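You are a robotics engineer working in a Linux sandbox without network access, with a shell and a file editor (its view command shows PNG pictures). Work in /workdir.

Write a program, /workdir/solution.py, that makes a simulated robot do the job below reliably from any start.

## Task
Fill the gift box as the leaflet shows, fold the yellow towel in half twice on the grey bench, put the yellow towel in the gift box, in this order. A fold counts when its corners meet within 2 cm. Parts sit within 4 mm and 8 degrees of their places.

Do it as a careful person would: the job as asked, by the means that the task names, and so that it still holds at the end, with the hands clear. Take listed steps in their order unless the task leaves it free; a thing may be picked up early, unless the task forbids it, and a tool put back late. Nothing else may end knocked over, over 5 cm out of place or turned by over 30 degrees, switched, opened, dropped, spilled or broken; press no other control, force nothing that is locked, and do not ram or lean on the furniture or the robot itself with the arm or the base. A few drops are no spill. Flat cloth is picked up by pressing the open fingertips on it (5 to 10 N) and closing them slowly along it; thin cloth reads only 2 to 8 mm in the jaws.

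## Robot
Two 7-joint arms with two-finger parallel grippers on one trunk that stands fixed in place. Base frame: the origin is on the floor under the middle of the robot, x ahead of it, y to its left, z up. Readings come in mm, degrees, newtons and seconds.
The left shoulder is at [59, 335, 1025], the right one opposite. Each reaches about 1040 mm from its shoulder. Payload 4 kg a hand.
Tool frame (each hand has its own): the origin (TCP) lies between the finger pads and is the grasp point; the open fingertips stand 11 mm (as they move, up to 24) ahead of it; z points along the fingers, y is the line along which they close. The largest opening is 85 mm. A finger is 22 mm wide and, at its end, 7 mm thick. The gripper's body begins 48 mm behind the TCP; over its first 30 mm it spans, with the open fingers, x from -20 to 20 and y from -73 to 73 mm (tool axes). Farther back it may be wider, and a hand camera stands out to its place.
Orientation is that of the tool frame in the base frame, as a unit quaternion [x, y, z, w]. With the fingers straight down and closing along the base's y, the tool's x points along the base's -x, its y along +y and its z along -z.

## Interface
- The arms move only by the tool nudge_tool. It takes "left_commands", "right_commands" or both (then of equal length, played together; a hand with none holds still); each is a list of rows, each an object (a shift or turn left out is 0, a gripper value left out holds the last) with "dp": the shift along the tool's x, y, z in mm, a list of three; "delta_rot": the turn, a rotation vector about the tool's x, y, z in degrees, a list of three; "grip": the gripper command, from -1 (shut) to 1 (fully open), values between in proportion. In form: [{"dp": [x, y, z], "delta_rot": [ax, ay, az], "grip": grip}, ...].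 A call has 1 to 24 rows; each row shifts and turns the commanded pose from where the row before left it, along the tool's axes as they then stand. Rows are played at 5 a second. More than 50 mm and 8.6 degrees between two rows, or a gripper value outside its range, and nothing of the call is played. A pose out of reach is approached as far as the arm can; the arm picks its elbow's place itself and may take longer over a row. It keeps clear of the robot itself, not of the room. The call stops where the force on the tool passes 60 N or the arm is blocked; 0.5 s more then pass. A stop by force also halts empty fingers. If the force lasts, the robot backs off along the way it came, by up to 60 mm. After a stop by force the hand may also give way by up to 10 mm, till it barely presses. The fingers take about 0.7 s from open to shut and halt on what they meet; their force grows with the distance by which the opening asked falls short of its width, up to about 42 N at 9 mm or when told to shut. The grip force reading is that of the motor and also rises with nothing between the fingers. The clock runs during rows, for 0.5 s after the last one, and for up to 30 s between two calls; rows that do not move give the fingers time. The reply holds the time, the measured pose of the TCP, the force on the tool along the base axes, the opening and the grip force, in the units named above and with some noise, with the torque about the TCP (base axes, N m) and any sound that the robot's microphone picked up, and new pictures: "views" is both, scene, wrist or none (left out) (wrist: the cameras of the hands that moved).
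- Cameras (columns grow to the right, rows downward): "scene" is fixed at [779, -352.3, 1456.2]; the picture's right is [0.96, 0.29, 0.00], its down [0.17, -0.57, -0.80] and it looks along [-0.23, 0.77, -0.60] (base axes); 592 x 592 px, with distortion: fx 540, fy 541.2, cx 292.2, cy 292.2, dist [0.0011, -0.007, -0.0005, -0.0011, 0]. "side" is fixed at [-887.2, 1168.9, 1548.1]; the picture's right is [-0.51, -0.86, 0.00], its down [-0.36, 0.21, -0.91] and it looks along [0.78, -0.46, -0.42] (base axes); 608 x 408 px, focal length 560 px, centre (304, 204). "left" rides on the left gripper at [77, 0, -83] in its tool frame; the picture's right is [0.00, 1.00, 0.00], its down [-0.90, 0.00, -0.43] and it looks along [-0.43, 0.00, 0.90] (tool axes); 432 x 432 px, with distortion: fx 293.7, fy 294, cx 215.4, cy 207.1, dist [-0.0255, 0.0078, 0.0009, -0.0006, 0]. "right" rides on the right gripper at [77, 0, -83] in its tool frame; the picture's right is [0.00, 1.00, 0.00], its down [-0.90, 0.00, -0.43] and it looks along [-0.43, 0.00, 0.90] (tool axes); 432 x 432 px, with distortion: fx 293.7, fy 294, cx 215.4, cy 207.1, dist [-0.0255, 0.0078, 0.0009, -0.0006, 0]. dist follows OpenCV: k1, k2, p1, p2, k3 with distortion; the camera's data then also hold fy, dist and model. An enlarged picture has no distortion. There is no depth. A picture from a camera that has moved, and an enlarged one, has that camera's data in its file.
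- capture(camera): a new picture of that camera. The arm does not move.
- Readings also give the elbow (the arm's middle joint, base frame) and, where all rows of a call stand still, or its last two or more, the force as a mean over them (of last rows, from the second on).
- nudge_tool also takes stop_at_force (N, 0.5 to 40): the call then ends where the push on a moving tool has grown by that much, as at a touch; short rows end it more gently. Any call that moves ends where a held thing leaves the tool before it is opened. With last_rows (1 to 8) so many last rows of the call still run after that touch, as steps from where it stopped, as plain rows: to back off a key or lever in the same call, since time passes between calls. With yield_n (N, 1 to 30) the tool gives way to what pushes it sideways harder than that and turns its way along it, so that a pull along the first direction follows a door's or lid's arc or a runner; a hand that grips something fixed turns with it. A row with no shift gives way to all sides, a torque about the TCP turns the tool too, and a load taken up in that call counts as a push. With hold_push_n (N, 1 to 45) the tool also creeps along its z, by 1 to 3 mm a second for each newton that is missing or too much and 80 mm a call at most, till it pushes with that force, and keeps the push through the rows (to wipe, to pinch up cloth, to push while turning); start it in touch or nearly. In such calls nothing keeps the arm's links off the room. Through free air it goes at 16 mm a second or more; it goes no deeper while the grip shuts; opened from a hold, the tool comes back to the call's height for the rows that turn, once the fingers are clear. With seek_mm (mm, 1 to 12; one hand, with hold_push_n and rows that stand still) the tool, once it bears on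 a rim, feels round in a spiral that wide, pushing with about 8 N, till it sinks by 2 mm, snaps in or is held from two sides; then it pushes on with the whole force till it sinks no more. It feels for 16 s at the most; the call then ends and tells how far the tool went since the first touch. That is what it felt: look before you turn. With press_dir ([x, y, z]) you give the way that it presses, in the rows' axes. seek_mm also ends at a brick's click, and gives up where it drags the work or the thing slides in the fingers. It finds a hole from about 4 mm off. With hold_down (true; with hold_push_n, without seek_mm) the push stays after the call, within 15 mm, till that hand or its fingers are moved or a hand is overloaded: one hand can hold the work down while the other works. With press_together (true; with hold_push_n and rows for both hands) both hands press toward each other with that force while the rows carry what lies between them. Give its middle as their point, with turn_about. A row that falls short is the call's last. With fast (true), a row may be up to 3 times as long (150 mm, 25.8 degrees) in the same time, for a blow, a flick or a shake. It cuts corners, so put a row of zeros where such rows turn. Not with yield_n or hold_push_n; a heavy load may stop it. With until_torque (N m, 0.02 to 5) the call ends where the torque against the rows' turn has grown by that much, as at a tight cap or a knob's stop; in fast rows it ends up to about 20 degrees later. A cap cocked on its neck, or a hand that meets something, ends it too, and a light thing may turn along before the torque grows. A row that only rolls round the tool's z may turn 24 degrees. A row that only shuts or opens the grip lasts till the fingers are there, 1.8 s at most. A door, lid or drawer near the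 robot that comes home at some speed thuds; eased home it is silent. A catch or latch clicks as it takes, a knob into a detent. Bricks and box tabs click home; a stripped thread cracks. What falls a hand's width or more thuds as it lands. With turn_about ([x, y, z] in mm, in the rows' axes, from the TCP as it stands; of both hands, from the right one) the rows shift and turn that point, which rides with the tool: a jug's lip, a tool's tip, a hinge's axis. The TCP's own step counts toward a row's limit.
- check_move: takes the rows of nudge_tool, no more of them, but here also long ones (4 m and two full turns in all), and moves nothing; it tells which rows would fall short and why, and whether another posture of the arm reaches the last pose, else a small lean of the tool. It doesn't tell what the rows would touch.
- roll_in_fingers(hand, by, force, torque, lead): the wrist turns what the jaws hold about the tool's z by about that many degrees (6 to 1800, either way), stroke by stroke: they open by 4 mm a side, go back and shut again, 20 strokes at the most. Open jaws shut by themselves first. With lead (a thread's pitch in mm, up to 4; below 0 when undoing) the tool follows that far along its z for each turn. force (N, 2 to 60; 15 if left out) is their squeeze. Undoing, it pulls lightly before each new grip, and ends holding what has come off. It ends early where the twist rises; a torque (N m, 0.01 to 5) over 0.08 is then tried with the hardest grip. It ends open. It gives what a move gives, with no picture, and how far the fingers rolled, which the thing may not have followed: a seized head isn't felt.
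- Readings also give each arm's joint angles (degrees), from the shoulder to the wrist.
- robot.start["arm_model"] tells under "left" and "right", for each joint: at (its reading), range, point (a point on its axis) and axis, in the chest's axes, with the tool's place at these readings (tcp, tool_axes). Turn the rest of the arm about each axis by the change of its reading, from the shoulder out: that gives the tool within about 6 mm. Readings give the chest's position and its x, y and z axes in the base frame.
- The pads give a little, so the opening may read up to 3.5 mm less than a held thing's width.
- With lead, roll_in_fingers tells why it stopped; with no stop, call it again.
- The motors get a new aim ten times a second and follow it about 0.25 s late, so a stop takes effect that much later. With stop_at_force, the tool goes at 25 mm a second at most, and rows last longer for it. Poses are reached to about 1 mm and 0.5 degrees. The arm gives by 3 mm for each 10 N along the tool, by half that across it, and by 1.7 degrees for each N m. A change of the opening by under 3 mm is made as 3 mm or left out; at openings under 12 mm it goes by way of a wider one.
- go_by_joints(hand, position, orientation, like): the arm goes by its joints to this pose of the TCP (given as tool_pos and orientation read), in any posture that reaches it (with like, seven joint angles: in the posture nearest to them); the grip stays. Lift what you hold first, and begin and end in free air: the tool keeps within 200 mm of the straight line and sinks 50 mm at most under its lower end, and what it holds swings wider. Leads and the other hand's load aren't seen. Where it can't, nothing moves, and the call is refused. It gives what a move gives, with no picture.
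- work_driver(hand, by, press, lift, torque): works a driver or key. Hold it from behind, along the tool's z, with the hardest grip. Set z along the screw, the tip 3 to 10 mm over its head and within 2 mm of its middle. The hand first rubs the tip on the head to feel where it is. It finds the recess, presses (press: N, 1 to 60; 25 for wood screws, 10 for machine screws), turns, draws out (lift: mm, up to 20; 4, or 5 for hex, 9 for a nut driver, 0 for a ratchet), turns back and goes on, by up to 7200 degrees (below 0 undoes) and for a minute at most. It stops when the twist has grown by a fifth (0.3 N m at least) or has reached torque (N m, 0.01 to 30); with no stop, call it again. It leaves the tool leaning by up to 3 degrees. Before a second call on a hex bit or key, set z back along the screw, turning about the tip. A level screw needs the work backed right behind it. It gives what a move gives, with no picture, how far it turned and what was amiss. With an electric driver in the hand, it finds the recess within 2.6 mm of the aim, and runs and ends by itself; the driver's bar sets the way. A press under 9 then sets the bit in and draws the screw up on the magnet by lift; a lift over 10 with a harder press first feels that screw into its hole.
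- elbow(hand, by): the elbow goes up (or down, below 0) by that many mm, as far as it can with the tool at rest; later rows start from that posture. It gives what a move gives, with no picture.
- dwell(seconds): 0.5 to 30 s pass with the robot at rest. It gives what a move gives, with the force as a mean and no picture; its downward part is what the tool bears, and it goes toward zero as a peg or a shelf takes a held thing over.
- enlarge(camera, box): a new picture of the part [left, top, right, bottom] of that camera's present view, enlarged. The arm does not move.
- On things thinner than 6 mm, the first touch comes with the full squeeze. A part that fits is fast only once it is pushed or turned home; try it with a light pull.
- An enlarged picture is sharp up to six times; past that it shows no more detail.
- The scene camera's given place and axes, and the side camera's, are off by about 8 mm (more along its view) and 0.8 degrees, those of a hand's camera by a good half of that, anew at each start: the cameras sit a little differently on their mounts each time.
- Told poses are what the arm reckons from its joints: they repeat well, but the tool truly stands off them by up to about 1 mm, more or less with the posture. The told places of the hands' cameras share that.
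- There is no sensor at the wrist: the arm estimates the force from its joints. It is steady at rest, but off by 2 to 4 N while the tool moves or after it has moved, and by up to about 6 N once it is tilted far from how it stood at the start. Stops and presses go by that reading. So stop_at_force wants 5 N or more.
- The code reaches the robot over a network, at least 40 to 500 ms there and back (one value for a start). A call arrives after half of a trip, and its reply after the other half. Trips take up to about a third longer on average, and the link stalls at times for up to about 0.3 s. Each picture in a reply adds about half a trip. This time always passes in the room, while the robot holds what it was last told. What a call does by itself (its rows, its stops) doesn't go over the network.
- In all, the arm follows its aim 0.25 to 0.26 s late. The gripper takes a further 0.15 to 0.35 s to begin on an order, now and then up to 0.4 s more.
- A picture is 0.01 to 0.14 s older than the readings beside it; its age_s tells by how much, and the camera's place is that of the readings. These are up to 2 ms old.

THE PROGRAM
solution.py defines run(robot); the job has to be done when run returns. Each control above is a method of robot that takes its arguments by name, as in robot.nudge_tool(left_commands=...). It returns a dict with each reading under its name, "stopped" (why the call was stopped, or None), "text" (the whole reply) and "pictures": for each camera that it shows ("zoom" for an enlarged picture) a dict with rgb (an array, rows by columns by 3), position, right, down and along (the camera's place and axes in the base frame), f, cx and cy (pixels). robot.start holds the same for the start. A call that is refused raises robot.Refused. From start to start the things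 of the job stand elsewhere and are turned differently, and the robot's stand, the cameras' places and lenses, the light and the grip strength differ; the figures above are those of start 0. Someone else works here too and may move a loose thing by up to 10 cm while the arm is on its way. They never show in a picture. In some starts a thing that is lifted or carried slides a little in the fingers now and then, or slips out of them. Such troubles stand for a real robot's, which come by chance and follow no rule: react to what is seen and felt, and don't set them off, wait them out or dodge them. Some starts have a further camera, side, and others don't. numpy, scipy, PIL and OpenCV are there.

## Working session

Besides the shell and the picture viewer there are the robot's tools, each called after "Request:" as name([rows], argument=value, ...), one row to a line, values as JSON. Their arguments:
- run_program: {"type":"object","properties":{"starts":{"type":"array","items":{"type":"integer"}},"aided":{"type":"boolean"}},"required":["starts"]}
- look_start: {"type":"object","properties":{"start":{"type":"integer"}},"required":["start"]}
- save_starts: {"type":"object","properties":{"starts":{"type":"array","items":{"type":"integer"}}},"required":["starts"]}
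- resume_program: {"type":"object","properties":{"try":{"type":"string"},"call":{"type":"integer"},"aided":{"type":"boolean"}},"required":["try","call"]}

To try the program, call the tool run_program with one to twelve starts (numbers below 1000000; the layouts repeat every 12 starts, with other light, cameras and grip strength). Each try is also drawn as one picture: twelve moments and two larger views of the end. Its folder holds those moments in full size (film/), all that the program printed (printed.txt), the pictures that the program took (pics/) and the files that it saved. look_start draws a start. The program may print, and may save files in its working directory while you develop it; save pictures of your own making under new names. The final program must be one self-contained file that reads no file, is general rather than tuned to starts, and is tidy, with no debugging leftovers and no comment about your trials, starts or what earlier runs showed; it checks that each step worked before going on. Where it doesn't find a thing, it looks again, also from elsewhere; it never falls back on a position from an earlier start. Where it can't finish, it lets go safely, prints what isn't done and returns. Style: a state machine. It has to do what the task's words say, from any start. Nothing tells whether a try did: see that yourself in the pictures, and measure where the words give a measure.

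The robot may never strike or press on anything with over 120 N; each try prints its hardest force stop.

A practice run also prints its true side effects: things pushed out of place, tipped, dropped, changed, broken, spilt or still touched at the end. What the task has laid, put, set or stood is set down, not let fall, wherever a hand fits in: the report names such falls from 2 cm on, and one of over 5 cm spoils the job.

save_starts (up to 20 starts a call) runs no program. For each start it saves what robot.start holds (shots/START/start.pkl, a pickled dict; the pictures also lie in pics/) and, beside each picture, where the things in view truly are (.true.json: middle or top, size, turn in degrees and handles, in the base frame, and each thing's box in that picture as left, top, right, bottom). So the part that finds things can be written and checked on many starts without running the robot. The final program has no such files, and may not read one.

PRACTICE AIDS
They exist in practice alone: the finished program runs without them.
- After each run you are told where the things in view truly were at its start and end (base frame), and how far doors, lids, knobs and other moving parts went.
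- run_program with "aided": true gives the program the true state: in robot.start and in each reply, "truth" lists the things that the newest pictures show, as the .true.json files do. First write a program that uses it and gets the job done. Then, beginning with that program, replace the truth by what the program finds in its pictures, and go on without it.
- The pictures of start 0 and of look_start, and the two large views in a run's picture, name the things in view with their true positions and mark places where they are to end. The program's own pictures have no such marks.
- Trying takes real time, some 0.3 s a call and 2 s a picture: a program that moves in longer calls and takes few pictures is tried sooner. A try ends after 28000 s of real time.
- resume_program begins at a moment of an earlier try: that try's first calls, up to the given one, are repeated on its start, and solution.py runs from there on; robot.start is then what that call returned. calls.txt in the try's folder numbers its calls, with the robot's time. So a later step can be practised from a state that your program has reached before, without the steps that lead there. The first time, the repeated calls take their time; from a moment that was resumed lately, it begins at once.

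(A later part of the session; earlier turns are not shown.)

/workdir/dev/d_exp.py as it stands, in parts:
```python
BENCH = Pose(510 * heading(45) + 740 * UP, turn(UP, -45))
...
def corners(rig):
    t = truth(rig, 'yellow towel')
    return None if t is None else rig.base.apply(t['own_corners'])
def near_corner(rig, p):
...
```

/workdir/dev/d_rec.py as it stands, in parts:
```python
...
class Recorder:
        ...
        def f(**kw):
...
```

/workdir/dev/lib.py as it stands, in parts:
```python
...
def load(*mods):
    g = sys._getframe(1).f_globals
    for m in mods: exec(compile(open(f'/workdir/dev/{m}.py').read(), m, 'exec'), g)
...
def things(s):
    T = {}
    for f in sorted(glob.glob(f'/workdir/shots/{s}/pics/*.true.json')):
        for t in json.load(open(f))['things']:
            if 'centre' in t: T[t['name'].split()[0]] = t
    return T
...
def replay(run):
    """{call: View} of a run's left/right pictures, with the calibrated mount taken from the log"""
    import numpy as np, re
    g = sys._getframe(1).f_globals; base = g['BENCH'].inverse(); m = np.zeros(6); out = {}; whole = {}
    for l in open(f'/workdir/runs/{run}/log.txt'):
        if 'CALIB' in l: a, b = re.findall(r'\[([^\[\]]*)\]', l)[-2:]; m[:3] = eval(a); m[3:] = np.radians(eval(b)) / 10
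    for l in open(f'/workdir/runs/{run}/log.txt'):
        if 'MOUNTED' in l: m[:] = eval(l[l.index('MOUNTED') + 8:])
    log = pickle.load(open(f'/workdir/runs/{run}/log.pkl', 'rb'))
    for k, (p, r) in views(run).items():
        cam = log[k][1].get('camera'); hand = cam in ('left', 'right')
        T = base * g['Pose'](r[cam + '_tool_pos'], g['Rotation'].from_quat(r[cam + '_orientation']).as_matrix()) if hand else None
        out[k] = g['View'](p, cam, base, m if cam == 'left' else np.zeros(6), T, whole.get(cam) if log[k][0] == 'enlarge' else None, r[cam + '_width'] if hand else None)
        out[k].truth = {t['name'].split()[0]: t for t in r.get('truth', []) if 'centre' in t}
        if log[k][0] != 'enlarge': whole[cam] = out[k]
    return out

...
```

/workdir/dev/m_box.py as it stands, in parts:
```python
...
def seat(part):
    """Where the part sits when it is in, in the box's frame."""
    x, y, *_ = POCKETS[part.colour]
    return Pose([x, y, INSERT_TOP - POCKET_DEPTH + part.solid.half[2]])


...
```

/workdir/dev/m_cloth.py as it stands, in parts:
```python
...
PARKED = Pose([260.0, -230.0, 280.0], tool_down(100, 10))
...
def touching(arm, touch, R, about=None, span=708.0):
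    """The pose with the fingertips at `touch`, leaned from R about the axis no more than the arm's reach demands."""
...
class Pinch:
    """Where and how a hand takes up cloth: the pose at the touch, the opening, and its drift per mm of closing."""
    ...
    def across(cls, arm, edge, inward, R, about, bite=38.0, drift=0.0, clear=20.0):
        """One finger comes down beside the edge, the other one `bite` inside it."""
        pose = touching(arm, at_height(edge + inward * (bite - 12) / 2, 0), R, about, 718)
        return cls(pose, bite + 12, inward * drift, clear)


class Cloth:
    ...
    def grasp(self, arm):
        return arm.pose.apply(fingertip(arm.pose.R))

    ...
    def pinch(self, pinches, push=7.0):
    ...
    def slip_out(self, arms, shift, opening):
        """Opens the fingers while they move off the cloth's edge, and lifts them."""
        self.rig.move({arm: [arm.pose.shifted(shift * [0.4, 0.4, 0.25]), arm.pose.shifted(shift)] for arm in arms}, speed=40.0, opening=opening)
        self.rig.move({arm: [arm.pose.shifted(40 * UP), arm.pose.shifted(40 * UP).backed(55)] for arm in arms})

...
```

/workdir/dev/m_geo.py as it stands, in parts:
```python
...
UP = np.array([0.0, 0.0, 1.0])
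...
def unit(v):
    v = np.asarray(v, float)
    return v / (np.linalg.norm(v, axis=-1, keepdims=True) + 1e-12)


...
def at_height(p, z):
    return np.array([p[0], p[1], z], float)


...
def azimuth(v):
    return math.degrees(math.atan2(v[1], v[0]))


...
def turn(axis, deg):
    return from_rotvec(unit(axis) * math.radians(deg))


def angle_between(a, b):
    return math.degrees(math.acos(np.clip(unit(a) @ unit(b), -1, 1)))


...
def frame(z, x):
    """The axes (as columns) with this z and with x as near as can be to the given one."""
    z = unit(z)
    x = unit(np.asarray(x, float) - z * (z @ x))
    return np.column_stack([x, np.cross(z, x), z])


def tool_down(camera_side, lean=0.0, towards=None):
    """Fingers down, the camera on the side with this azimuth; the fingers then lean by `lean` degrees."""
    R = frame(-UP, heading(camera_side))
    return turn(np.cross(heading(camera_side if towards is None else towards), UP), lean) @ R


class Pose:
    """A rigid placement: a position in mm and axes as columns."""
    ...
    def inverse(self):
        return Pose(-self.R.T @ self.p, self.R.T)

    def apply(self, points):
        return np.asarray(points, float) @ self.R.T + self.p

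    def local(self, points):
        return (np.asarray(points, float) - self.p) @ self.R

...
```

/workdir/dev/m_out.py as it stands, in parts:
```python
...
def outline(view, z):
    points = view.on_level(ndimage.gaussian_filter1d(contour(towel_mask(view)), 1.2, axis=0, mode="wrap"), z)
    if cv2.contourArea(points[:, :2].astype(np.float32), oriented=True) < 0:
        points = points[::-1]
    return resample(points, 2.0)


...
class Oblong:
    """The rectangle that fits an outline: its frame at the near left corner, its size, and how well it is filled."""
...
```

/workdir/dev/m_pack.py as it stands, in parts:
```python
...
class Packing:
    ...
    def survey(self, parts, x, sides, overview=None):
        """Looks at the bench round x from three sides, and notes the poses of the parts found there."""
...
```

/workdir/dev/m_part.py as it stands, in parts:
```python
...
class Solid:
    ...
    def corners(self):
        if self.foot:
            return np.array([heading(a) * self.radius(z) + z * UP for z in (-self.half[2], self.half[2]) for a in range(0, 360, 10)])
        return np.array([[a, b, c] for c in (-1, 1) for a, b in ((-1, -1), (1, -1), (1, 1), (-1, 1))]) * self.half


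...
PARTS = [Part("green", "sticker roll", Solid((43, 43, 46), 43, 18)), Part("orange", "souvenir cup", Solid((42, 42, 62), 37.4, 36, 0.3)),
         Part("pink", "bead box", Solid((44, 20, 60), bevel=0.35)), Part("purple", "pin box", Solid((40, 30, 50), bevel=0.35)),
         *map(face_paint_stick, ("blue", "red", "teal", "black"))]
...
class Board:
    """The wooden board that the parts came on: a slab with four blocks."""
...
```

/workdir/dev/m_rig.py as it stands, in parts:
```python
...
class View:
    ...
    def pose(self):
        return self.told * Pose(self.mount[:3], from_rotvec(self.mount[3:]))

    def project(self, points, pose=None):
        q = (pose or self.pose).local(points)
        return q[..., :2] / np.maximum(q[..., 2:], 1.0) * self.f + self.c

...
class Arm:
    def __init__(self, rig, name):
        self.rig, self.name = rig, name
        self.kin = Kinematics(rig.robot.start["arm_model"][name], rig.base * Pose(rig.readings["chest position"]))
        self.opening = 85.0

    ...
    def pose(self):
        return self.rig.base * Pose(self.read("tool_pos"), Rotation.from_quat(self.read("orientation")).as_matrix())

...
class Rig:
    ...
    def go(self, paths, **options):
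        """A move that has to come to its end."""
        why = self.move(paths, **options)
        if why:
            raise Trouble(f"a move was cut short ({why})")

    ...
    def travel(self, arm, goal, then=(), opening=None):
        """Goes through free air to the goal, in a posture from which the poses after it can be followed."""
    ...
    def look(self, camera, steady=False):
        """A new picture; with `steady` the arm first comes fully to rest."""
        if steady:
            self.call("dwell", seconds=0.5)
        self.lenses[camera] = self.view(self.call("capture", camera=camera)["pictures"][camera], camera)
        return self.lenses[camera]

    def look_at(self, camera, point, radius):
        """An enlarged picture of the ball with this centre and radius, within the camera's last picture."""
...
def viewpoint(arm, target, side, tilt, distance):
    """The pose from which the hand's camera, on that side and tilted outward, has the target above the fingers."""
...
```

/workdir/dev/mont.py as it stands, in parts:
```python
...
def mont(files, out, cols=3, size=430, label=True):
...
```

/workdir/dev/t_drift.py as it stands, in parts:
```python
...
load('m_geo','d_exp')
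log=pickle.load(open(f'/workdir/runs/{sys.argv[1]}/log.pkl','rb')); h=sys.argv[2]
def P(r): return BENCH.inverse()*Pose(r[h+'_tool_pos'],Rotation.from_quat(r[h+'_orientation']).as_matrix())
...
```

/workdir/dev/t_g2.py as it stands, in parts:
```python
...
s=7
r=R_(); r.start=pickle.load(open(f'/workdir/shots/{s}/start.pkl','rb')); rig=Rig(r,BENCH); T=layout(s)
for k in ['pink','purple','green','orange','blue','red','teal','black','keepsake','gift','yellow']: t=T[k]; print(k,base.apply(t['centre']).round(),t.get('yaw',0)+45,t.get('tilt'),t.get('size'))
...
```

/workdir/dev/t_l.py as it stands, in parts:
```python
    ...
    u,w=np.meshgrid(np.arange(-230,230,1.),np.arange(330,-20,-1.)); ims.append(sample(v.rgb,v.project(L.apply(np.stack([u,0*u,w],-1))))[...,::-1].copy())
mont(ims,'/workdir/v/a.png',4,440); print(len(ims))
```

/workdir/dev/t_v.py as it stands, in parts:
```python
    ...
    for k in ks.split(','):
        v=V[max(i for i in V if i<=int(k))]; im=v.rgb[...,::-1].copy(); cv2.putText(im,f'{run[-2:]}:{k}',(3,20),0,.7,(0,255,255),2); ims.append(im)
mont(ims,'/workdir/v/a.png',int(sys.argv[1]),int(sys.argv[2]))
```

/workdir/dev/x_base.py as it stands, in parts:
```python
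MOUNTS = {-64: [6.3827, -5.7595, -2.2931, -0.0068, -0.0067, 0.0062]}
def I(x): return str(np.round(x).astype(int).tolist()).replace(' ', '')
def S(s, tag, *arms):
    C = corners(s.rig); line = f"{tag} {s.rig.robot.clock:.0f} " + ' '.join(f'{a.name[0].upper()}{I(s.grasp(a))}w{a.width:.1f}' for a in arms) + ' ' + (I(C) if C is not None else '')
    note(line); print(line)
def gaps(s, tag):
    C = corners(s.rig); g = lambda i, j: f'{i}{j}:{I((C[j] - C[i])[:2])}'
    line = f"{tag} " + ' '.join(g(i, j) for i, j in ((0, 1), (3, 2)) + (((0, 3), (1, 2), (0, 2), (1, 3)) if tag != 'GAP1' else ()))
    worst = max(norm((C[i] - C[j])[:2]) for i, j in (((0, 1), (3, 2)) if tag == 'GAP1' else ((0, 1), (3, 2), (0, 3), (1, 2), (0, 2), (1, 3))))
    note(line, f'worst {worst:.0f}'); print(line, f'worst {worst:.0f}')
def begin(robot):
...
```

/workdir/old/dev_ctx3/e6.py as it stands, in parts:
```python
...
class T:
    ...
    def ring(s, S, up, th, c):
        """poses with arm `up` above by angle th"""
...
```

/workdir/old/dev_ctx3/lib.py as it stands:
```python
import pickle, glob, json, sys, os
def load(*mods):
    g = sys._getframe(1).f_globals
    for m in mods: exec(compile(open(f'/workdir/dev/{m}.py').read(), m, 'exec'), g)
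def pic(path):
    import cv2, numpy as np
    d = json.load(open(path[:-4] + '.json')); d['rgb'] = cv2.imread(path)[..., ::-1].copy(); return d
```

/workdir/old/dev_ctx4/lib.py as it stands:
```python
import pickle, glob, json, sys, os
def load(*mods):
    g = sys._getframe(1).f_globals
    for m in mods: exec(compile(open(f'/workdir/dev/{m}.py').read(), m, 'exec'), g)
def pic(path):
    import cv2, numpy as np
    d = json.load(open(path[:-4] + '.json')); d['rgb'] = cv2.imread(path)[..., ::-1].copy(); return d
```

```bash
cd /workdir/dev && python3 - <<'E'
from lib import *
load('m_geo','d_exp')
for run in sorted(glob.glob('/workdir/runs/028_*')):
    log=pickle.load(open(run+'/log.pkl','rb')); last={}
    for i,(n,k,r) in enumerate(log):
        for t in r.get('truth',[]):
            if 'centre' in t and 'towel' not in t['name']: last[t['name'][:5]]=BENCH.local(t['centre']).round().astype(int).tolist()
    print(run[-11:],len(log),log[-1][2].get('clock'),{k:v for k,v in last.items() if v[0]>-260})
E
./lg 028_start8 'STATE\|TROUBLE\|PINCH\|TAUT\|HEM' 2>/dev/null; cd ..; grep 'STATE\|TROUBLE\|PINCH\|TAUT\|HEM' runs/028_start8/log.txt | sed 's/\.0\b//g; s/, /,/g' | cut -c1-150
```

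```text
/028_start1 101 None {'gift ': [424, 173, 18], 'orang': [-231, 375, 20], 'green': [-233, 189, 32], 'purpl': [-216, 127, 34], 'pink ': [-179, 252, 28], 'black': [-170, 194, 32], 'teal ': [-129, 61, 10], 'keeps': [-205, 180, 11], 'leafl': [107, 467, 133], 'red t': [691, 493, 32]}
028_start10 109 243.7 {'gift ': [402, 231, 18], 'purpl': [-216, 97, 29], 'black': [-161, 69, 10], 'leafl': [52, 503, 133], 'card ': [-245, 450, -208]}
028_start11 86 None {'gift ': [395, 196, 18], 'red f': [-174, 91, 10], 'black': [-98, 88, 10], 'keeps': [-255, 180, 11], 'leafl': [132, 510, 133], 'red t': [641, 493, 32]}
/028_start5 90 202.6 {'gift ': [377, 208, 18], 'purpl': [-175, 73, 25], 'red f': [-217, 78, 44], 'black': [-253, 206, 18], 'leafl': [116, 520, 133]}
/028_start6 79 191.6 {'gift ': [405, 201, 18], 'green': [-189, 32, 29], 'red f': [-171, 162, 35], 'keeps': [-255, 180, 11], 'leafl': [83, 522, 133]}
/028_start8 82 173.6 {'gift ': [348, 204, 18], 'pink ': [-257, 329, 10], 'leafl': [71, 496, 133]}
[3 7.3] STATE open [[-35,152,3],[-45,258,2],[-103,359,19],[-33,203,63]]
[7 17.3] PINCH left w 0 [-133,230,-1] lean 0.3 c1[88,28,3]
[7 17.3] TROUBLE the towel slipped from the fingers
[11 23.6] STATE open [[-34,152,3],[-45,258,2],[-103,359,19],[-28,198,58]]
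[15 33.4] PINCH left w 0 [-125,236,1] lean 0.6 c1[80,22,1]
[15 33.4] TROUBLE the towel slipped from the fingers
[19 40.6] STATE open [[-26,153,5],[-45,257,2],[-103,359,19],[-75,107,9]]
[23 55.1] PINCH left w 3.5 [-83,119,2] lean 0.3 c3[5,-14,9]
[35 77.2] PINCH right w 4.5 [15,40,2] lean 15.2 c1[1,-6,6]
[39 89.3] TAUT 328.9 453.8 None 3.5 3.8 [[-180,57,221],[141,50,442],[69,44,376],[-320,54,450]]
[52 110] STATE open [[-157,74,3],[199,276,21],[91,211,9],[-276,313,27]]
[56 122.4] PINCH left w 4.5 [-59,240,3] lean 0.4 c2[134,-32,6]
[66 144] PINCH right w 6.4 [13,109,-0] lean 27.5 c2[2,-14,8]
[70 155.3] TAUT 190 300.2 stopped 4.5 6.4 [[-178,19,281],[45,109,383],[136,44,445],[-142,109,221]]
```

```bash
cd /workdir/dev && ./mx x1.py
```

```text
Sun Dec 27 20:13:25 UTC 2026
```

Request:
resume_program(try="028_start1", call=59, aided=true)

```text
start 1: the program ran to its end; ended at 230 s after 49 calls; force stops 0; side effects: none; picture: runs/034_start1/film.png
truly, at the start (base frame, mm): gift box middle [783.0, 183.0, 758.0], turned -46.0 degrees; orange souvenir cup middle [462.0, 789.0, 760.0], turned -38.0 degrees; green sticker roll middle [330.0, 659.0, 772.0], turned 119.0 degrees; purple pin box middle [298.0, 603.0, 774.0], turned 140.0 degrees; pink bead box middle [378.0, 694.0, 779.0], turned -62.0 degrees; red face paint stick middle [367.0, 776.0, 775.0], turned -134.0 degrees; blue face paint stick middle [188.0, 590.0, 775.0], turned 135.0 degrees; black face paint stick middle [373.0, 600.0, 784.0], turned -135.0 degrees; teal face paint stick middle [290.0, 468.0, 775.0], turned -145.0 degrees; yellow towel middle [572.0, 416.0, 771.0], its own corners [[503.0, 330.0, 743.0], [582.0, 407.0, 743.0], [622.0, 511.0, 753.0], [535.0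, 372.0, 808.0]], 17% lying open; grey bench top [948.0, 325.0, 740.0], turned -45.0 degrees; gift box top [817.0, 148.0, 744.0], turned -46.0 degrees; keepsake board middle [343.0, 633.0, 751.0], turned -45.0 degrees; leaflet middle [766.0, 615.0, 873.0], turned -48.0 degrees
truly, at the end (base frame, mm): gift box middle [783.0, 183.0, 758.0], turned -46.0 degrees; orange souvenir cup middle [462.0, 789.0, 760.0], turned -38.0 degrees; green sticker roll middle [330.0, 659.0, 772.0], turned 119.0 degrees; purple pin box middle [298.0, 603.0, 774.0], turned 140.0 degrees; pink bead box middle [412.0, 665.0, 768.0], turned -135.0 degrees; red face paint stick middle [367.0, 776.0, 775.0], turned -134.0 degrees; blue face paint stick middle [188.0, 590.0, 775.0], turned 135.0 degrees; black face paint stick middle [378.0, 618.0, 772.0], turned 153.0 degrees; teal face paint stick middle [313.0, 495.0, 750.0], turned 134.0 degrees; yellow towel middle [515.0, 409.0, 747.0], its own corners [[542.0, 240.0, 743.0], [525.0, 241.0, 743.0], [348.0, 449.0, 748.0], [350.0, 439.0, 743.0]], 51% lying open; grey bench top [948.0, 325.0, 740.0], turned -45.0 degrees; gift box top [817.0, 148.0, 744.0], turned -46.0 degrees; keepsake board middle [343.0, 633.0, 751.0], turned -45.0 degrees; leaflet middle [766.0, 615.0, 873.0], turned -48.0 degrees
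MOUNT -46 [4.9774, 4.0327, -3.0233, -0.0062, 0.0022, 0.0009]
NEAR [[-56,19,4],[224,25,4]]
START 181  [[209,92,9],[221,32,3],[-57,25,3],[-58,115,8]]
PINCH 198 L[-41,34,3]w4.4 R[208,42,2]w4.4 [[209,78,10],[218,41,5],[-56,34,5],[-57,97,8]]
DRAG 206 L[-48,256,228]w4.0 R[202,255,228]w4.0 [[213,44,3],[212,254,228],[-63,256,230],[-63,49,3]]
DOWN 208 L[-48,272,180]w4.0 R[201,272,180]w4.0 [[214,44,3],[211,271,180],[-63,273,183],[-63,49,3]]
HEM [[-62,44],[218,33]]
(190, 160) 210 L[-39,240,160]w4.0 R[210,217,160]w4.0 [[214,44,3],[220,215,160],[-54,241,163],[-63,49,3]]
HEM [[-63,44],[217,34]]
(120, 100) 213 L[-48,171,99]w4.0 R[201,149,99]w4.0 [[214,44,3],[211,146,100],[-62,172,102],[-63,49,3]]
HEM [[-63,45],[216,34]]
(75, 55) 216 L[-52,126,55]w4.0 R[198,104,56]w4.0 [[214,44,3],[207,102,57],[-66,127,58],[-63,49,3]]
HEM [[-63,46],[217,34]]
(45, 32) 218 L[-53,96,32]w4.0 R[196,74,32]w4.0 [[214,44,3],[205,73,33],[-67,97,34],[-63,49,3]]
HEM [[-64,47],[216,35]]
(27, 22) 219 L[-55,80,22]w4.0 R[194,57,22]w4.0 [[214,43,3],[204,54,23],[-69,81,25],[-63,49,3]]
OPEN 224  [[214,43,3],[201,32,3],[-71,54,8],[-63,48,3]]
GAP1 01:[-13,-11] 32:[-8,6] worst 17
OBLONG [-71,49,0] -2.7 [282,207] [289,215]
```

```bash
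ls /workdir/runs | tail -1
```

```text
034_start1
```

```bash
cd /workdir/dev && sed -i 's/^MOUNTS = {/MOUNTS = {-46: [4.9774, 4.0327, -3.0233, -0.0062, 0.0022, 0.0009], /' x_base.py && cat > t_hem.py <<'E'
from lib import *
load('m_geo','m_kin','m_rig','d_exp','m_col','m_out','m_box','m_part','m_hand'); from mont import mont
V=replay(sys.argv[1]); ims=[]
log=pickle.load(open(f'/workdir/runs/{sys.argv[1]}/log.pkl','rb'))
for k in [k for k in sorted(V) if V[k].camera=='left'][int(sys.argv[2]):]:
    v=V[k]; C=BENCH.local([t for t in log[k][2]['truth'] if 'towel' in t['name']][0]['own_corners']); ring=outline(v,4.0)
    im=cv2.resize(v.rgb[...,::-1],None,fx=1.5,fy=1.5)
    for c in C: cv2.circle(im,tuple((v.project(c)*1.5+.25).round().astype(int)),3,(0,0,255),1)
    ims.append(im)
    low=C[C[:,2]<5]; a=low[low[:,0].argmin()]
    hem=ring[(np.abs(ring[:,1]-a[1])<20)&(ring[:,0]>a[0]+5)]; side=ring[(np.abs(ring[:,0]-a[0])<20)&(ring[:,1]>a[1]+5)]
    print(k,low.round()[:,:2].tolist(),'\n hem',hem[::10,:2].round(1).tolist(),'\n side',side[::10,:2].round(1).tolist())
mont(ims,'/workdir/v/a.png',3,560)
E
python3 t_hem.py 034_start1 -6 | sed 's/, /,/g' | cut -c1-330
```

```text
35 [[214.0,44.0],[-63.0,49.0]] 
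 hem [[-56.7,44.6],[-36.9,44.0],[-17.0,43.8],[2.9,42.2],[22.6,39.6],[42.3,41.6],[62.2,40.8],[80.4,43.2],[79.7,63.2]] 
 side [[-44.6,276.2],[-64.1,277.4],[-82.8,201.1],[-63.2,197.7],[-61.5,178.3],[-61.9,158.4],[-62.3,138.5],[-62.6,118.6],[-62.9,98.7],[-63.1,78.8],[-62.3,58.9]]
37 [[214.0,44.0],[-63.0,49.0]] 
 hem [[-57.8,45.6],[-38.2,44.5],[-18.4,44.1],[1.3,42.6],[21.0,40.4],[40.7,41.9],[60.5,41.2],[70.9,51.5]] 
 side [[-43.5,272.9],[-63.0,270.6],[-69.6,252.5],[-72.3,232.8],[-77.6,179.4],[-62.3,169.9],[-62.3,150.0],[-62.6,130.1],[-62.6,110.2],[-63.6,90.4],[-62.4,70.6]]
39 [[214.0,44.0],[-63.0,49.0]] 
 hem [[-57.0,45.8],[-37.2,45.4],[-17.3,44.7],[2.6,43.5],[22.4,41.6],[42.2,42.6],[51.6,54.3]] 
 side [[-44.8,273.0],[-64.6,273.1],[-66.8,254.0],[-64.8,234.2],[-63.2,214.4],[-67.1,195.1],[-82.3,184.0],[-66.6,160.8],[-63.2,142.6],[-63.3,122.8],[-63.5,102.9],[-64.5,83.0],[-63.0,63.3]]
41 [[214.0,44.0],[-63.0,49.0]] 
 hem [[-57.8,46.5],[-37.9,45.7],[-18.1,44.9],[1.8,44.1],[21.6,42.2],[41.4,42.9],[44.1,62.2]] 
 side [[-44.1,252.5],[-62.5,260.3],[-67.4,249.6],[-65.1,229.9],[-64.2,210.1],[-64.9,190.2],[-65.5,170.3],[-74.0,152.5],[-77.1,138.1],[-70.6,124.7],[-63.8,109.5],[-65.6,89.6],[-63.2,69.9]]
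43 [[214.0,44.0],[-63.0,49.0]] 
 hem [[-57.4,46.6],[-37.5,45.8],[-17.7,45.1],[2.2,44.6],[22.0,43.0],[39.9,45.6],[41.7,65.5]] 
 side [[-43.3,205.8],[-61.8,213.6],[-66.5,200.3],[-67.3,180.4],[-67.7,160.5],[-69.8,141.0],[-75.7,123.0],[-73.4,113.9],[-66.9,104.6],[-80.5,104.7],[-81.4,83.0],[-71.2,94.4],[-78.0,80.0],[-66.3,85.0],[-63.5,65.4]]
49 [[214.0,43.0],[201.0,32.0],[-63.0,48.0]] 
 hem [[-57.3,47.3],[-37.6,45.9],[-17.6,45.9],[2.3,44.5],[22.1,43.0],[42.1,43.0],[61.9,41.6],[81.7,40.1],[101.4,37.6],[121.2,35.5],[140.9,32.9],[160.7,31.4],[180.5,29.9],[200.2,29.2],[213.2,43.8],[214.2,63.6]] 
 side [[-45.9,256.3],[-65.3,252.7],[-68.0,233.2],[-66.3,213.4],[-65.7,193.5],[-65.6,173.7],[-66.6,153.7],[-67.5,133.7],[-69.9,113.9],[-72.2,94.2],[-73.7,74.3],[-74.5,54.6]]
```

```bash
cd /workdir/dev && cat >> m_out.py <<'E'


def bounding_corner(ring, frame, ways):
    """The corner of the box round the outline's layers, at the end that these signs of the frame's x and y point to."""
    local = (frame.local(ring) * [*ways, 1])[:, :2]
    near = local[np.abs(local - local[local.sum(axis=1).argmax()]).max(axis=1) < 32]
    return frame.apply([*(np.percentile(near, 92, axis=0) * ways), 0.0])
E
cat > x2.py <<'E'
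def fold2(s, ring):
    L, R, rig = s.left, s.right, s.rig
    o = Oblong(ring); nl, nr, fr = (bounding_corner(ring, o.frame, w) for w in ((-1, -1), (1, -1), (1, 1)))
    print('CORNERS', I(nl), I(nr), I(fr))
    way = unit(nl - nr); mid = (nr + nl - 11.5 * way) / 2; side = unit(fr - nr); inward = np.cross(UP, side); ahead = np.cross(way, UP)
    def axes(tilt, lean): return turn(-inward, lean) @ tool_down(azimuth(side), tilt, azimuth(inward))
    edges = {L: fr - 24 * side, R: nr + 14 * side}
    s.pinch({L: Pinch.across(L, edges[L], inward, axes(7, 0), inward, drift=0.5), R: Pinch.across(R, edges[R], inward, axes(7, 20), inward, drift=0.5)})
    S(s, 'PINCH', L, R)
    shy = np.clip(-0.2 * (nl[0] + 140), 0, 10)
    def path(r): return [(45, 25, 5, 5, 25), (80, 70, 0, 0, 30), (r, r - 38, 0, 5, 33), (r + 45, 72, 0, 10 + shy, 32), (2 * r - 39, 36, 0, 15 + shy, 30)]
    P = {a: path((mid - edges[a]) @ way) for a in (L, R)}
    for sl in (slice(0, 1), slice(1, 3), slice(3, 5)):
        rig.go({L: [touching(L, edges[L] + d * way + z * UP, axes(tilt, 0), inward) for d, z, tilt, _, _ in P[L][sl]],
                R: [touching(R, edges[R] + d * way + z * UP, axes(tilt, lean), inward, 716) for d, z, _, tilt, lean in P[R][sl]]}, speed=100.0)
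        S(s, 'AT', L, R)
    s.slip_out([L, R], 45 * way + 5 * UP, 55.0); S(s, 'OPEN'); gaps(s, 'GAP2')
def inspect(s, corner):
    for side, tilt in ((90, -25), (225, 25), (180, 30), (270, 25)):
        try:
            s.rig.travel(s.left, viewpoint(s.left, corner + 12 * UP, side, tilt, 250)); s.rig.look('left'); s.rig.look_at('left', corner + 12 * UP, 55)
        except Trouble as e: print(e)
def carry(s, stack, bay):
    arm, width, rig = s.left, stack.size[0], s.rig
    inward, grip = stack.frame.R[:, 1], 0.42 * width
    ahead = azimuth(inward)
    s.pinch({arm: Pinch.across(arm, stack.frame.apply([grip, 0, 0]), inward, tool_down(ahead - 90, 16, ahead), inward, bite=48.0, drift=0.5, clear=32.0)}, push=8.0)
    S(s, 'PINCH', arm)
    skew = 90 - angle_between(arm.pose.R[:, 0], UP); start = s.grasp(arm)
    rig.go({arm: [touching(arm, start + [0, 0, z] + d * inward, turn(inward, -skew) @ tool_down(ahead - 90, tilt, ahead), inward) for d, z, tilt in ((15, 45, 10), (70, 150, 5), (120, 260, 0))]}, speed=110.0)
    S(s, 'LIFT', arm)
    if bay.R[:, 1] @ (bay.p - arm.kin.shoulder) < 0: bay = Pose(bay.p, bay.R @ turn(UP, 180))
    ahead = azimuth(bay.R[:, 1])
    way = [touching(arm, bay.apply([grip - width / 2, y, z]), tool_down(ahead - 90, tilt, ahead), span=716)
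           for y, z, tilt in ((95, 290, 0), (105, 185, 0), (70, 150, 0), (5, 100, 0), (-35, 62, 3), (-52, 32, 5))]
    rig.travel(arm, way[0], way[1:]); S(s, 'OVER', arm)
    rig.go({arm: way[1:]}, speed=110.0); S(s, 'DOWN', arm)
    s.slip_out([arm], bay.R @ [0, -18, 14], 58.0); S(s, 'LAID'); gaps(s, 'GAP3'); rig.look_at('scene', bay.p, 200)
def run(robot):
    s = begin(robot); ring = outline(s.rig.look('left'), 7); S(s, 'START')
    fold2(s, ring)
    s.rig.travel(s.right, PARKED); o = Oblong(s.survey(-70, z=14)); print('OBLONG', I(o.frame.p), round(azimuth(o.frame.R[:, 0]), 1), I(o.size), I(o.overall))
    inspect(s, o.frame.p)
    carry(s, o, s.bay)
E
./mx x2.py; tail -1 ../runs/034_start1/calls.txt
```

```text
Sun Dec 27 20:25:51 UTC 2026
108 229.8 s capture
```

Request:
resume_program(try="034_start1", call=108, aided=true)

```text
start 1: the program ran to its end; ended at 307 s after 39 calls; force stops 0; side effects: none; picture: runs/035_start1/film.png
truly, at the start (base frame, mm): gift box middle [783.0, 183.0, 758.0], turned -46.0 degrees; orange souvenir cup middle [462.0, 789.0, 760.0], turned -38.0 degrees; green sticker roll middle [330.0, 659.0, 772.0], turned 119.0 degrees; purple pin box middle [298.0, 603.0, 774.0], turned 140.0 degrees; pink bead box middle [378.0, 694.0, 779.0], turned -62.0 degrees; red face paint stick middle [367.0, 776.0, 775.0], turned -134.0 degrees; blue face paint stick middle [188.0, 590.0, 775.0], turned 135.0 degrees; black face paint stick middle [373.0, 600.0, 784.0], turned -135.0 degrees; teal face paint stick middle [290.0, 468.0, 775.0], turned -145.0 degrees; yellow towel middle [572.0, 416.0, 771.0], its own corners [[503.0, 330.0, 743.0], [582.0, 407.0, 743.0], [622.0, 511.0, 753.0], [535.0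, 372.0, 808.0]], 17% lying open; grey bench top [948.0, 325.0, 740.0], turned -45.0 degrees; gift box top [817.0, 148.0, 744.0], turned -46.0 degrees; keepsake board middle [343.0, 633.0, 751.0], turned -45.0 degrees; leaflet middle [766.0, 615.0, 873.0], turned -48.0 degrees
truly, at the end (base frame, mm): gift box middle [783.0, 183.0, 758.0], turned -46.0 degrees; orange souvenir cup middle [462.0, 789.0, 760.0], turned -38.0 degrees; green sticker roll middle [330.0, 659.0, 772.0], turned 119.0 degrees; purple pin box middle [298.0, 603.0, 774.0], turned 140.0 degrees; pink bead box middle [412.0, 665.0, 768.0], turned -135.0 degrees; red face paint stick middle [367.0, 776.0, 775.0], turned -134.0 degrees; blue face paint stick middle [188.0, 590.0, 775.0], turned 135.0 degrees; black face paint stick middle [378.0, 618.0, 772.0], turned 153.0 degrees; teal face paint stick middle [313.0, 495.0, 750.0], turned 134.0 degrees; yellow towel middle [826.0, 141.0, 758.0], its own corners [[713.0, 138.0, 767.0], [700.0, 142.0, 760.0], [708.0, 143.0, 752.0], [713.0, 140.0, 747.0]], 26% lying open; grey bench top [948.0, 325.0, 740.0], turned -45.0 degrees; gift box top [817.0, 148.0, 744.0], turned -46.0 degrees
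START 0  [[214,43,3],[201,32,3],[-71,54,8],[-63,48,3]]
CORNERS [-75,48,0] [213,28,0] [224,241,0]
PINCH 245 L[190,219,4]w10.8 R[180,48,4]w7.2 [[182,49,3],[184,36,25],[-69,56,8],[-61,50,3]]
AT 246 L[177,218,21]w10.4 R[168,42,18]w6.4 [[170,43,17],[170,30,38],[-71,56,8],[-63,51,3]]
AT 248 L[87,227,98]w10.4 R[75,52,101]w6.4 [[78,53,100],[77,39,121],[-71,56,8],[-63,51,3]]
AT 251 L[-7,233,35]w10.4 R[-23,58,36]w6.4 [[-22,59,35],[-18,46,57],[-74,56,8],[-66,50,3]]
OPEN 254  [[-65,63,29],[-78,51,18],[-77,54,7],[-69,51,3]]
GAP2 01:[-13,-12] 32:[-8,3] 03:[-4,-12] 12:[1,3] 02:[-12,-9] 13:[10,0] worst 18
OBLONG [-78,49,0] -4.2 [145,209] [148,213]
PINCH 292 L[-13,90,11]w12.7 [[-60,95,48],[-70,69,45],[-64,64,30],[-48,60,15]]
LIFT 296 L[-5,211,266]w12.0 [[-51,234,298],[-67,213,304],[-60,196,288],[-45,185,280]]
OVER 299 L[463,269,292]w11.6 [[414,278,308],[401,257,300],[417,248,284],[433,241,282]]
DOWN 303 L[461,122,37]w11.6 [[413,131,68],[401,109,67],[409,101,45],[421,95,33]]
LAID 306  [[407,92,27],[395,85,20],[400,92,12],[405,93,7]]
GAP3 01:[-12,-6] 32:[-6,-1] 03:[-1,1] 12:[5,6] 02:[-7,0] 13:[11,8] worst 14
```

```bash
ls /workdir/runs | tail -1
```

```text
035_start1
```

```bash
cd /workdir/dev && cat > t_cv.py <<'E'
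from lib import *
load('m_geo','m_kin','m_rig','d_exp','m_col','m_out','m_box','m_part','m_hand'); from mont import mont
ims=[]
for a in sys.argv[3:]:
    run,sel=a.split(':'); V=replay(run); log=pickle.load(open(f'/workdir/runs/{run}/log.pkl','rb'))
    ks=[k for k in sorted(V) if log[k][0]=='enlarge'] if sel=='z' else [max(i for i in V if i<=int(k)) for k in sel.split(',')]
    for k in ks:
        v=V[k]; im=v.rgb[...,::-1].copy(); T=[t for t in log[k][2].get('truth',[]) if 'yellow' in t['name'] and 'own_corners' in t]
        for i,c in enumerate(BENCH.local(T[0]['own_corners']) if T else []):
            p=tuple(v.project(c).round().astype(int)); cv2.circle(im,p,2,(0,0,255),1); cv2.putText(im,str(i),(p[0]+4,p[1]-3),0,.4,(255,0,0),1)
        cv2.putText(im,f'{run[-2:]}:{k}',(3,20),0,.6,(255,255,0),2); ims.append(im)
mont(ims,'/workdir/v/a.png',int(sys.argv[1]),int(sys.argv[2]))
E
python3 t_cv.py 3 500 035_start1:z && echo ok
```

```text
ok
```

View /workdir/v/a.png

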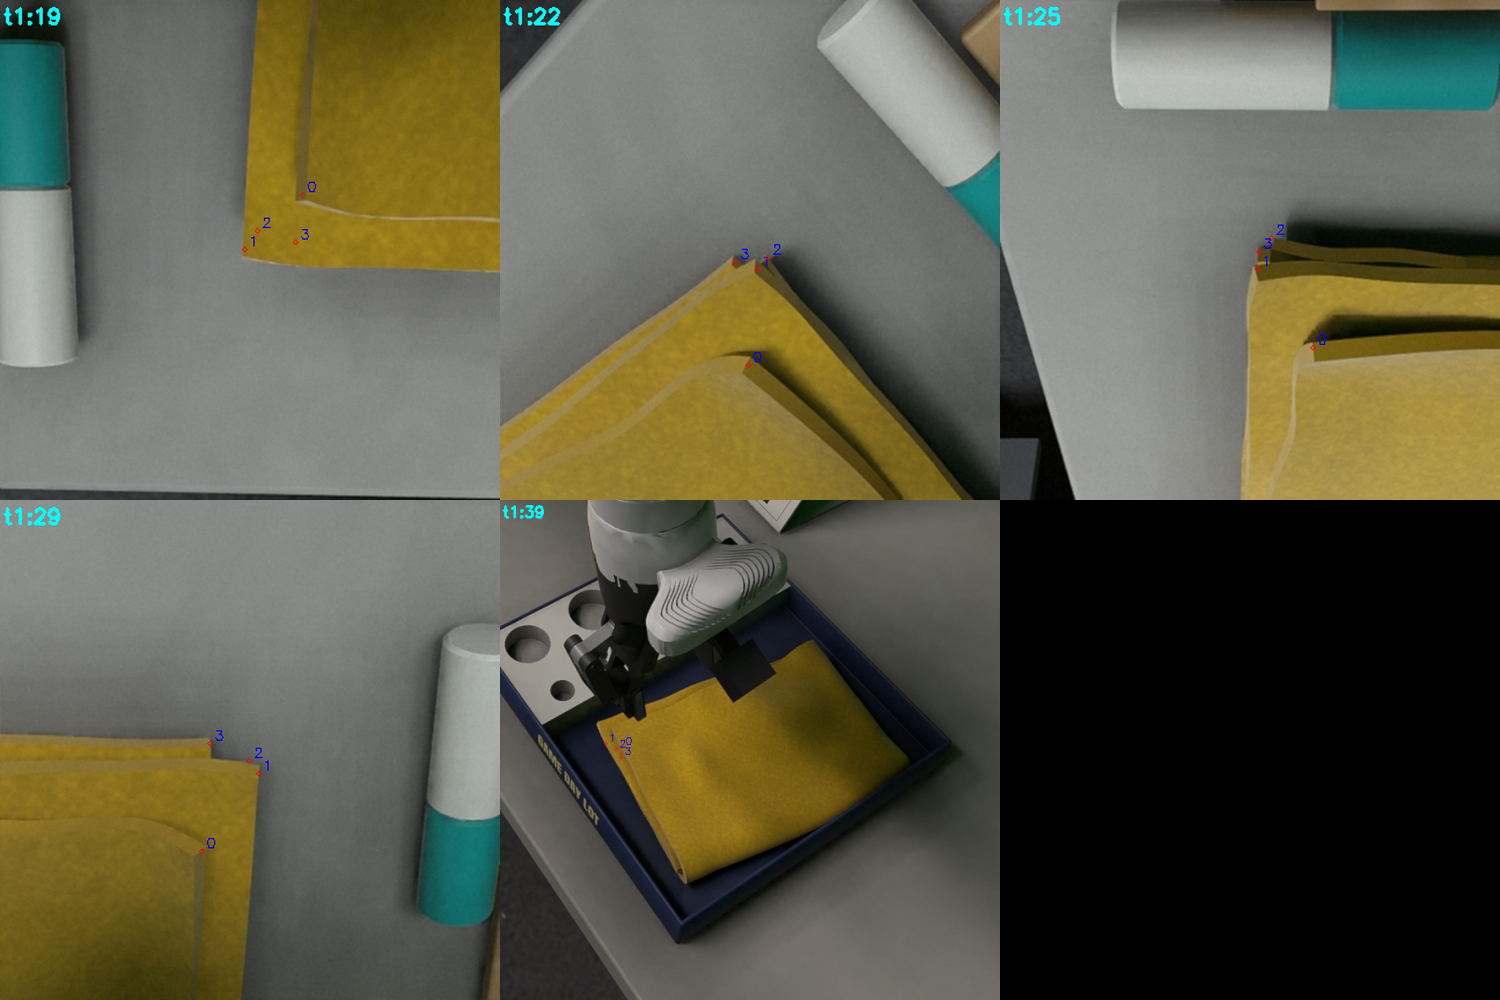

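```bash
cd /workdir/dev && cat > t_tab.py <<'E'
from lib import *
load('m_geo','m_kin','m_rig','d_exp','m_col','m_out','m_box','m_part','m_hand'); base=BENCH.inverse()
import cv2
im=np.full((3*330,4*480,3),255,np.uint8)
for s in range(12):
    T=things(s); g=T['gift']; box=Pose(at_height(base.apply(g['centre']),0),turn(UP,g['yaw']+45.)); k=T.get('keepsake')
    c=box.apply([[a*145,b*135,0] for a,b in((-1,-1),(1,-1),(1,1),(-1,1))]); e=np.vstack([np.linspace(c[i],c[i-1],60) for i in range(4)])
    P=np.vstack([(box*seat(p)).apply(p.solid.corners()) for p in PARTS])
    st=pickle.load(open(f'/workdir/shots/{s}/start.pkl','rb')); ch=base.apply(st['chest position'])
    kb=k and Pose(at_height(base.apply(k['centre']),0),turn(UP,k['yaw']+45.))
    print(s,'board',kb and (round(kb.p[0]+65),round(kb.p[1]),round(azimuth(kb.R[:,0]))),'box',box.p[:2].round(),round(azimuth(box.R[:,0])),'edge',round(e[e[:,1]<270,0].min()),'at y',round(e[e[:,0].argmin(),1]),'parts',round(P[:,0].min()),round(P[P[:,0].argmin(),1]),'free',kb and round(e[e[:,1]<270,0].min()-kb.p[0]-65),'chest',ch[:2].round())
    o=np.array([s%4*480+230,s//4*330+300]); f=lambda q:(np.array(q)[...,:2]*[.42,-.42]+o).round().astype(np.int32)
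    cv2.polylines(im,[f(c)],True,(120,40,0),2); cv2.line(im,tuple(f([-520,0])),tuple(f([560,0])),(0,0,0),1); cv2.putText(im,str(s),tuple(f([-480,500])),0,.8,(0,0,0),2)
    for p in PARTS: cv2.fillConvexPoly(im,cv2.convexHull(f((box*seat(p)).apply(p.solid.corners()))),(0,0,255))
    if kb:
        for so,m in Board.pieces: cv2.polylines(im,[cv2.convexHull(f((kb*Pose(m)).apply(so.corners())))],True,(0,120,200),1)
    if 'leaflet' in T: l=T['leaflet']; cv2.circle(im,tuple(f(base.apply(l['centre']))),5,(0,160,0),-1)
    t=T['yellow']; cv2.polylines(im,[f(base.apply(t['corners']))],True,(0,200,220),2)
    for x in range(-300,400,100): cv2.line(im,tuple(f([x,0])),tuple(f([x,-15-15*(x==0)])),(0,0,0),1)
cv2.imwrite('/workdir/v/a.png',im)
E
python3 t_tab.py
```

```text
0 board (-204, 195, 0) box [340. 194.] 78 edge 178 at y 80 parts 202 81 free 382 chest [   0. -510.]
1 board (-140, 180, 0) box [424. 173.] -1 edge 277 at y 41 parts 285 75 free 417 chest [  -0. -510.]
2 board None box [334. 183.] 174 edge 175 at y 64 parts 376 76 free None chest [  -0. -510.]
3 board (-173, 194, 3) box [379. 196.] 66 edge 197 at y 118 parts 221 114 free 369 chest [  -0. -510.]
4 board (-240, 180, 0) box [269. 196.] 108 edge 104 at y 293 parts 184 107 free 344 chest [  -0. -510.]
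5 board (-206, 213, -4) box [377. 208.] -171 edge 220 at y 318 parts 413 317 free 426 chest [   0. -510.]
6 board (-190, 180, 0) box [405. 201.] 20 edge 226 at y 278 parts 236 258 free 415 chest [  -0. -510.]
7 board (-173, 189, 4) box [425. 198.] 66 edge 243 at y 120 parts 267 116 free 415 chest [  -0. -510.]
8 board (-297, 180, 0) box [348. 204.] -1 edge 201 at y 72 parts 208 106 free 498 chest [   0. -510.]
9 board (-148, 211, 0) box [378. 203.] 151 edge 186 at y 156 parts 374 85 free 334 chest [  -0. -510.]
10 board (-245, 194, 2) box [402. 231.] 90 edge 267 at y 86 parts 290 92 free 511 chest [  -0. -510.]
11 board (-190, 180, 0) box [395. 196.] -19 edge 214 at y 116 parts 231 139 free 404 chest [  -0. -510.]
```

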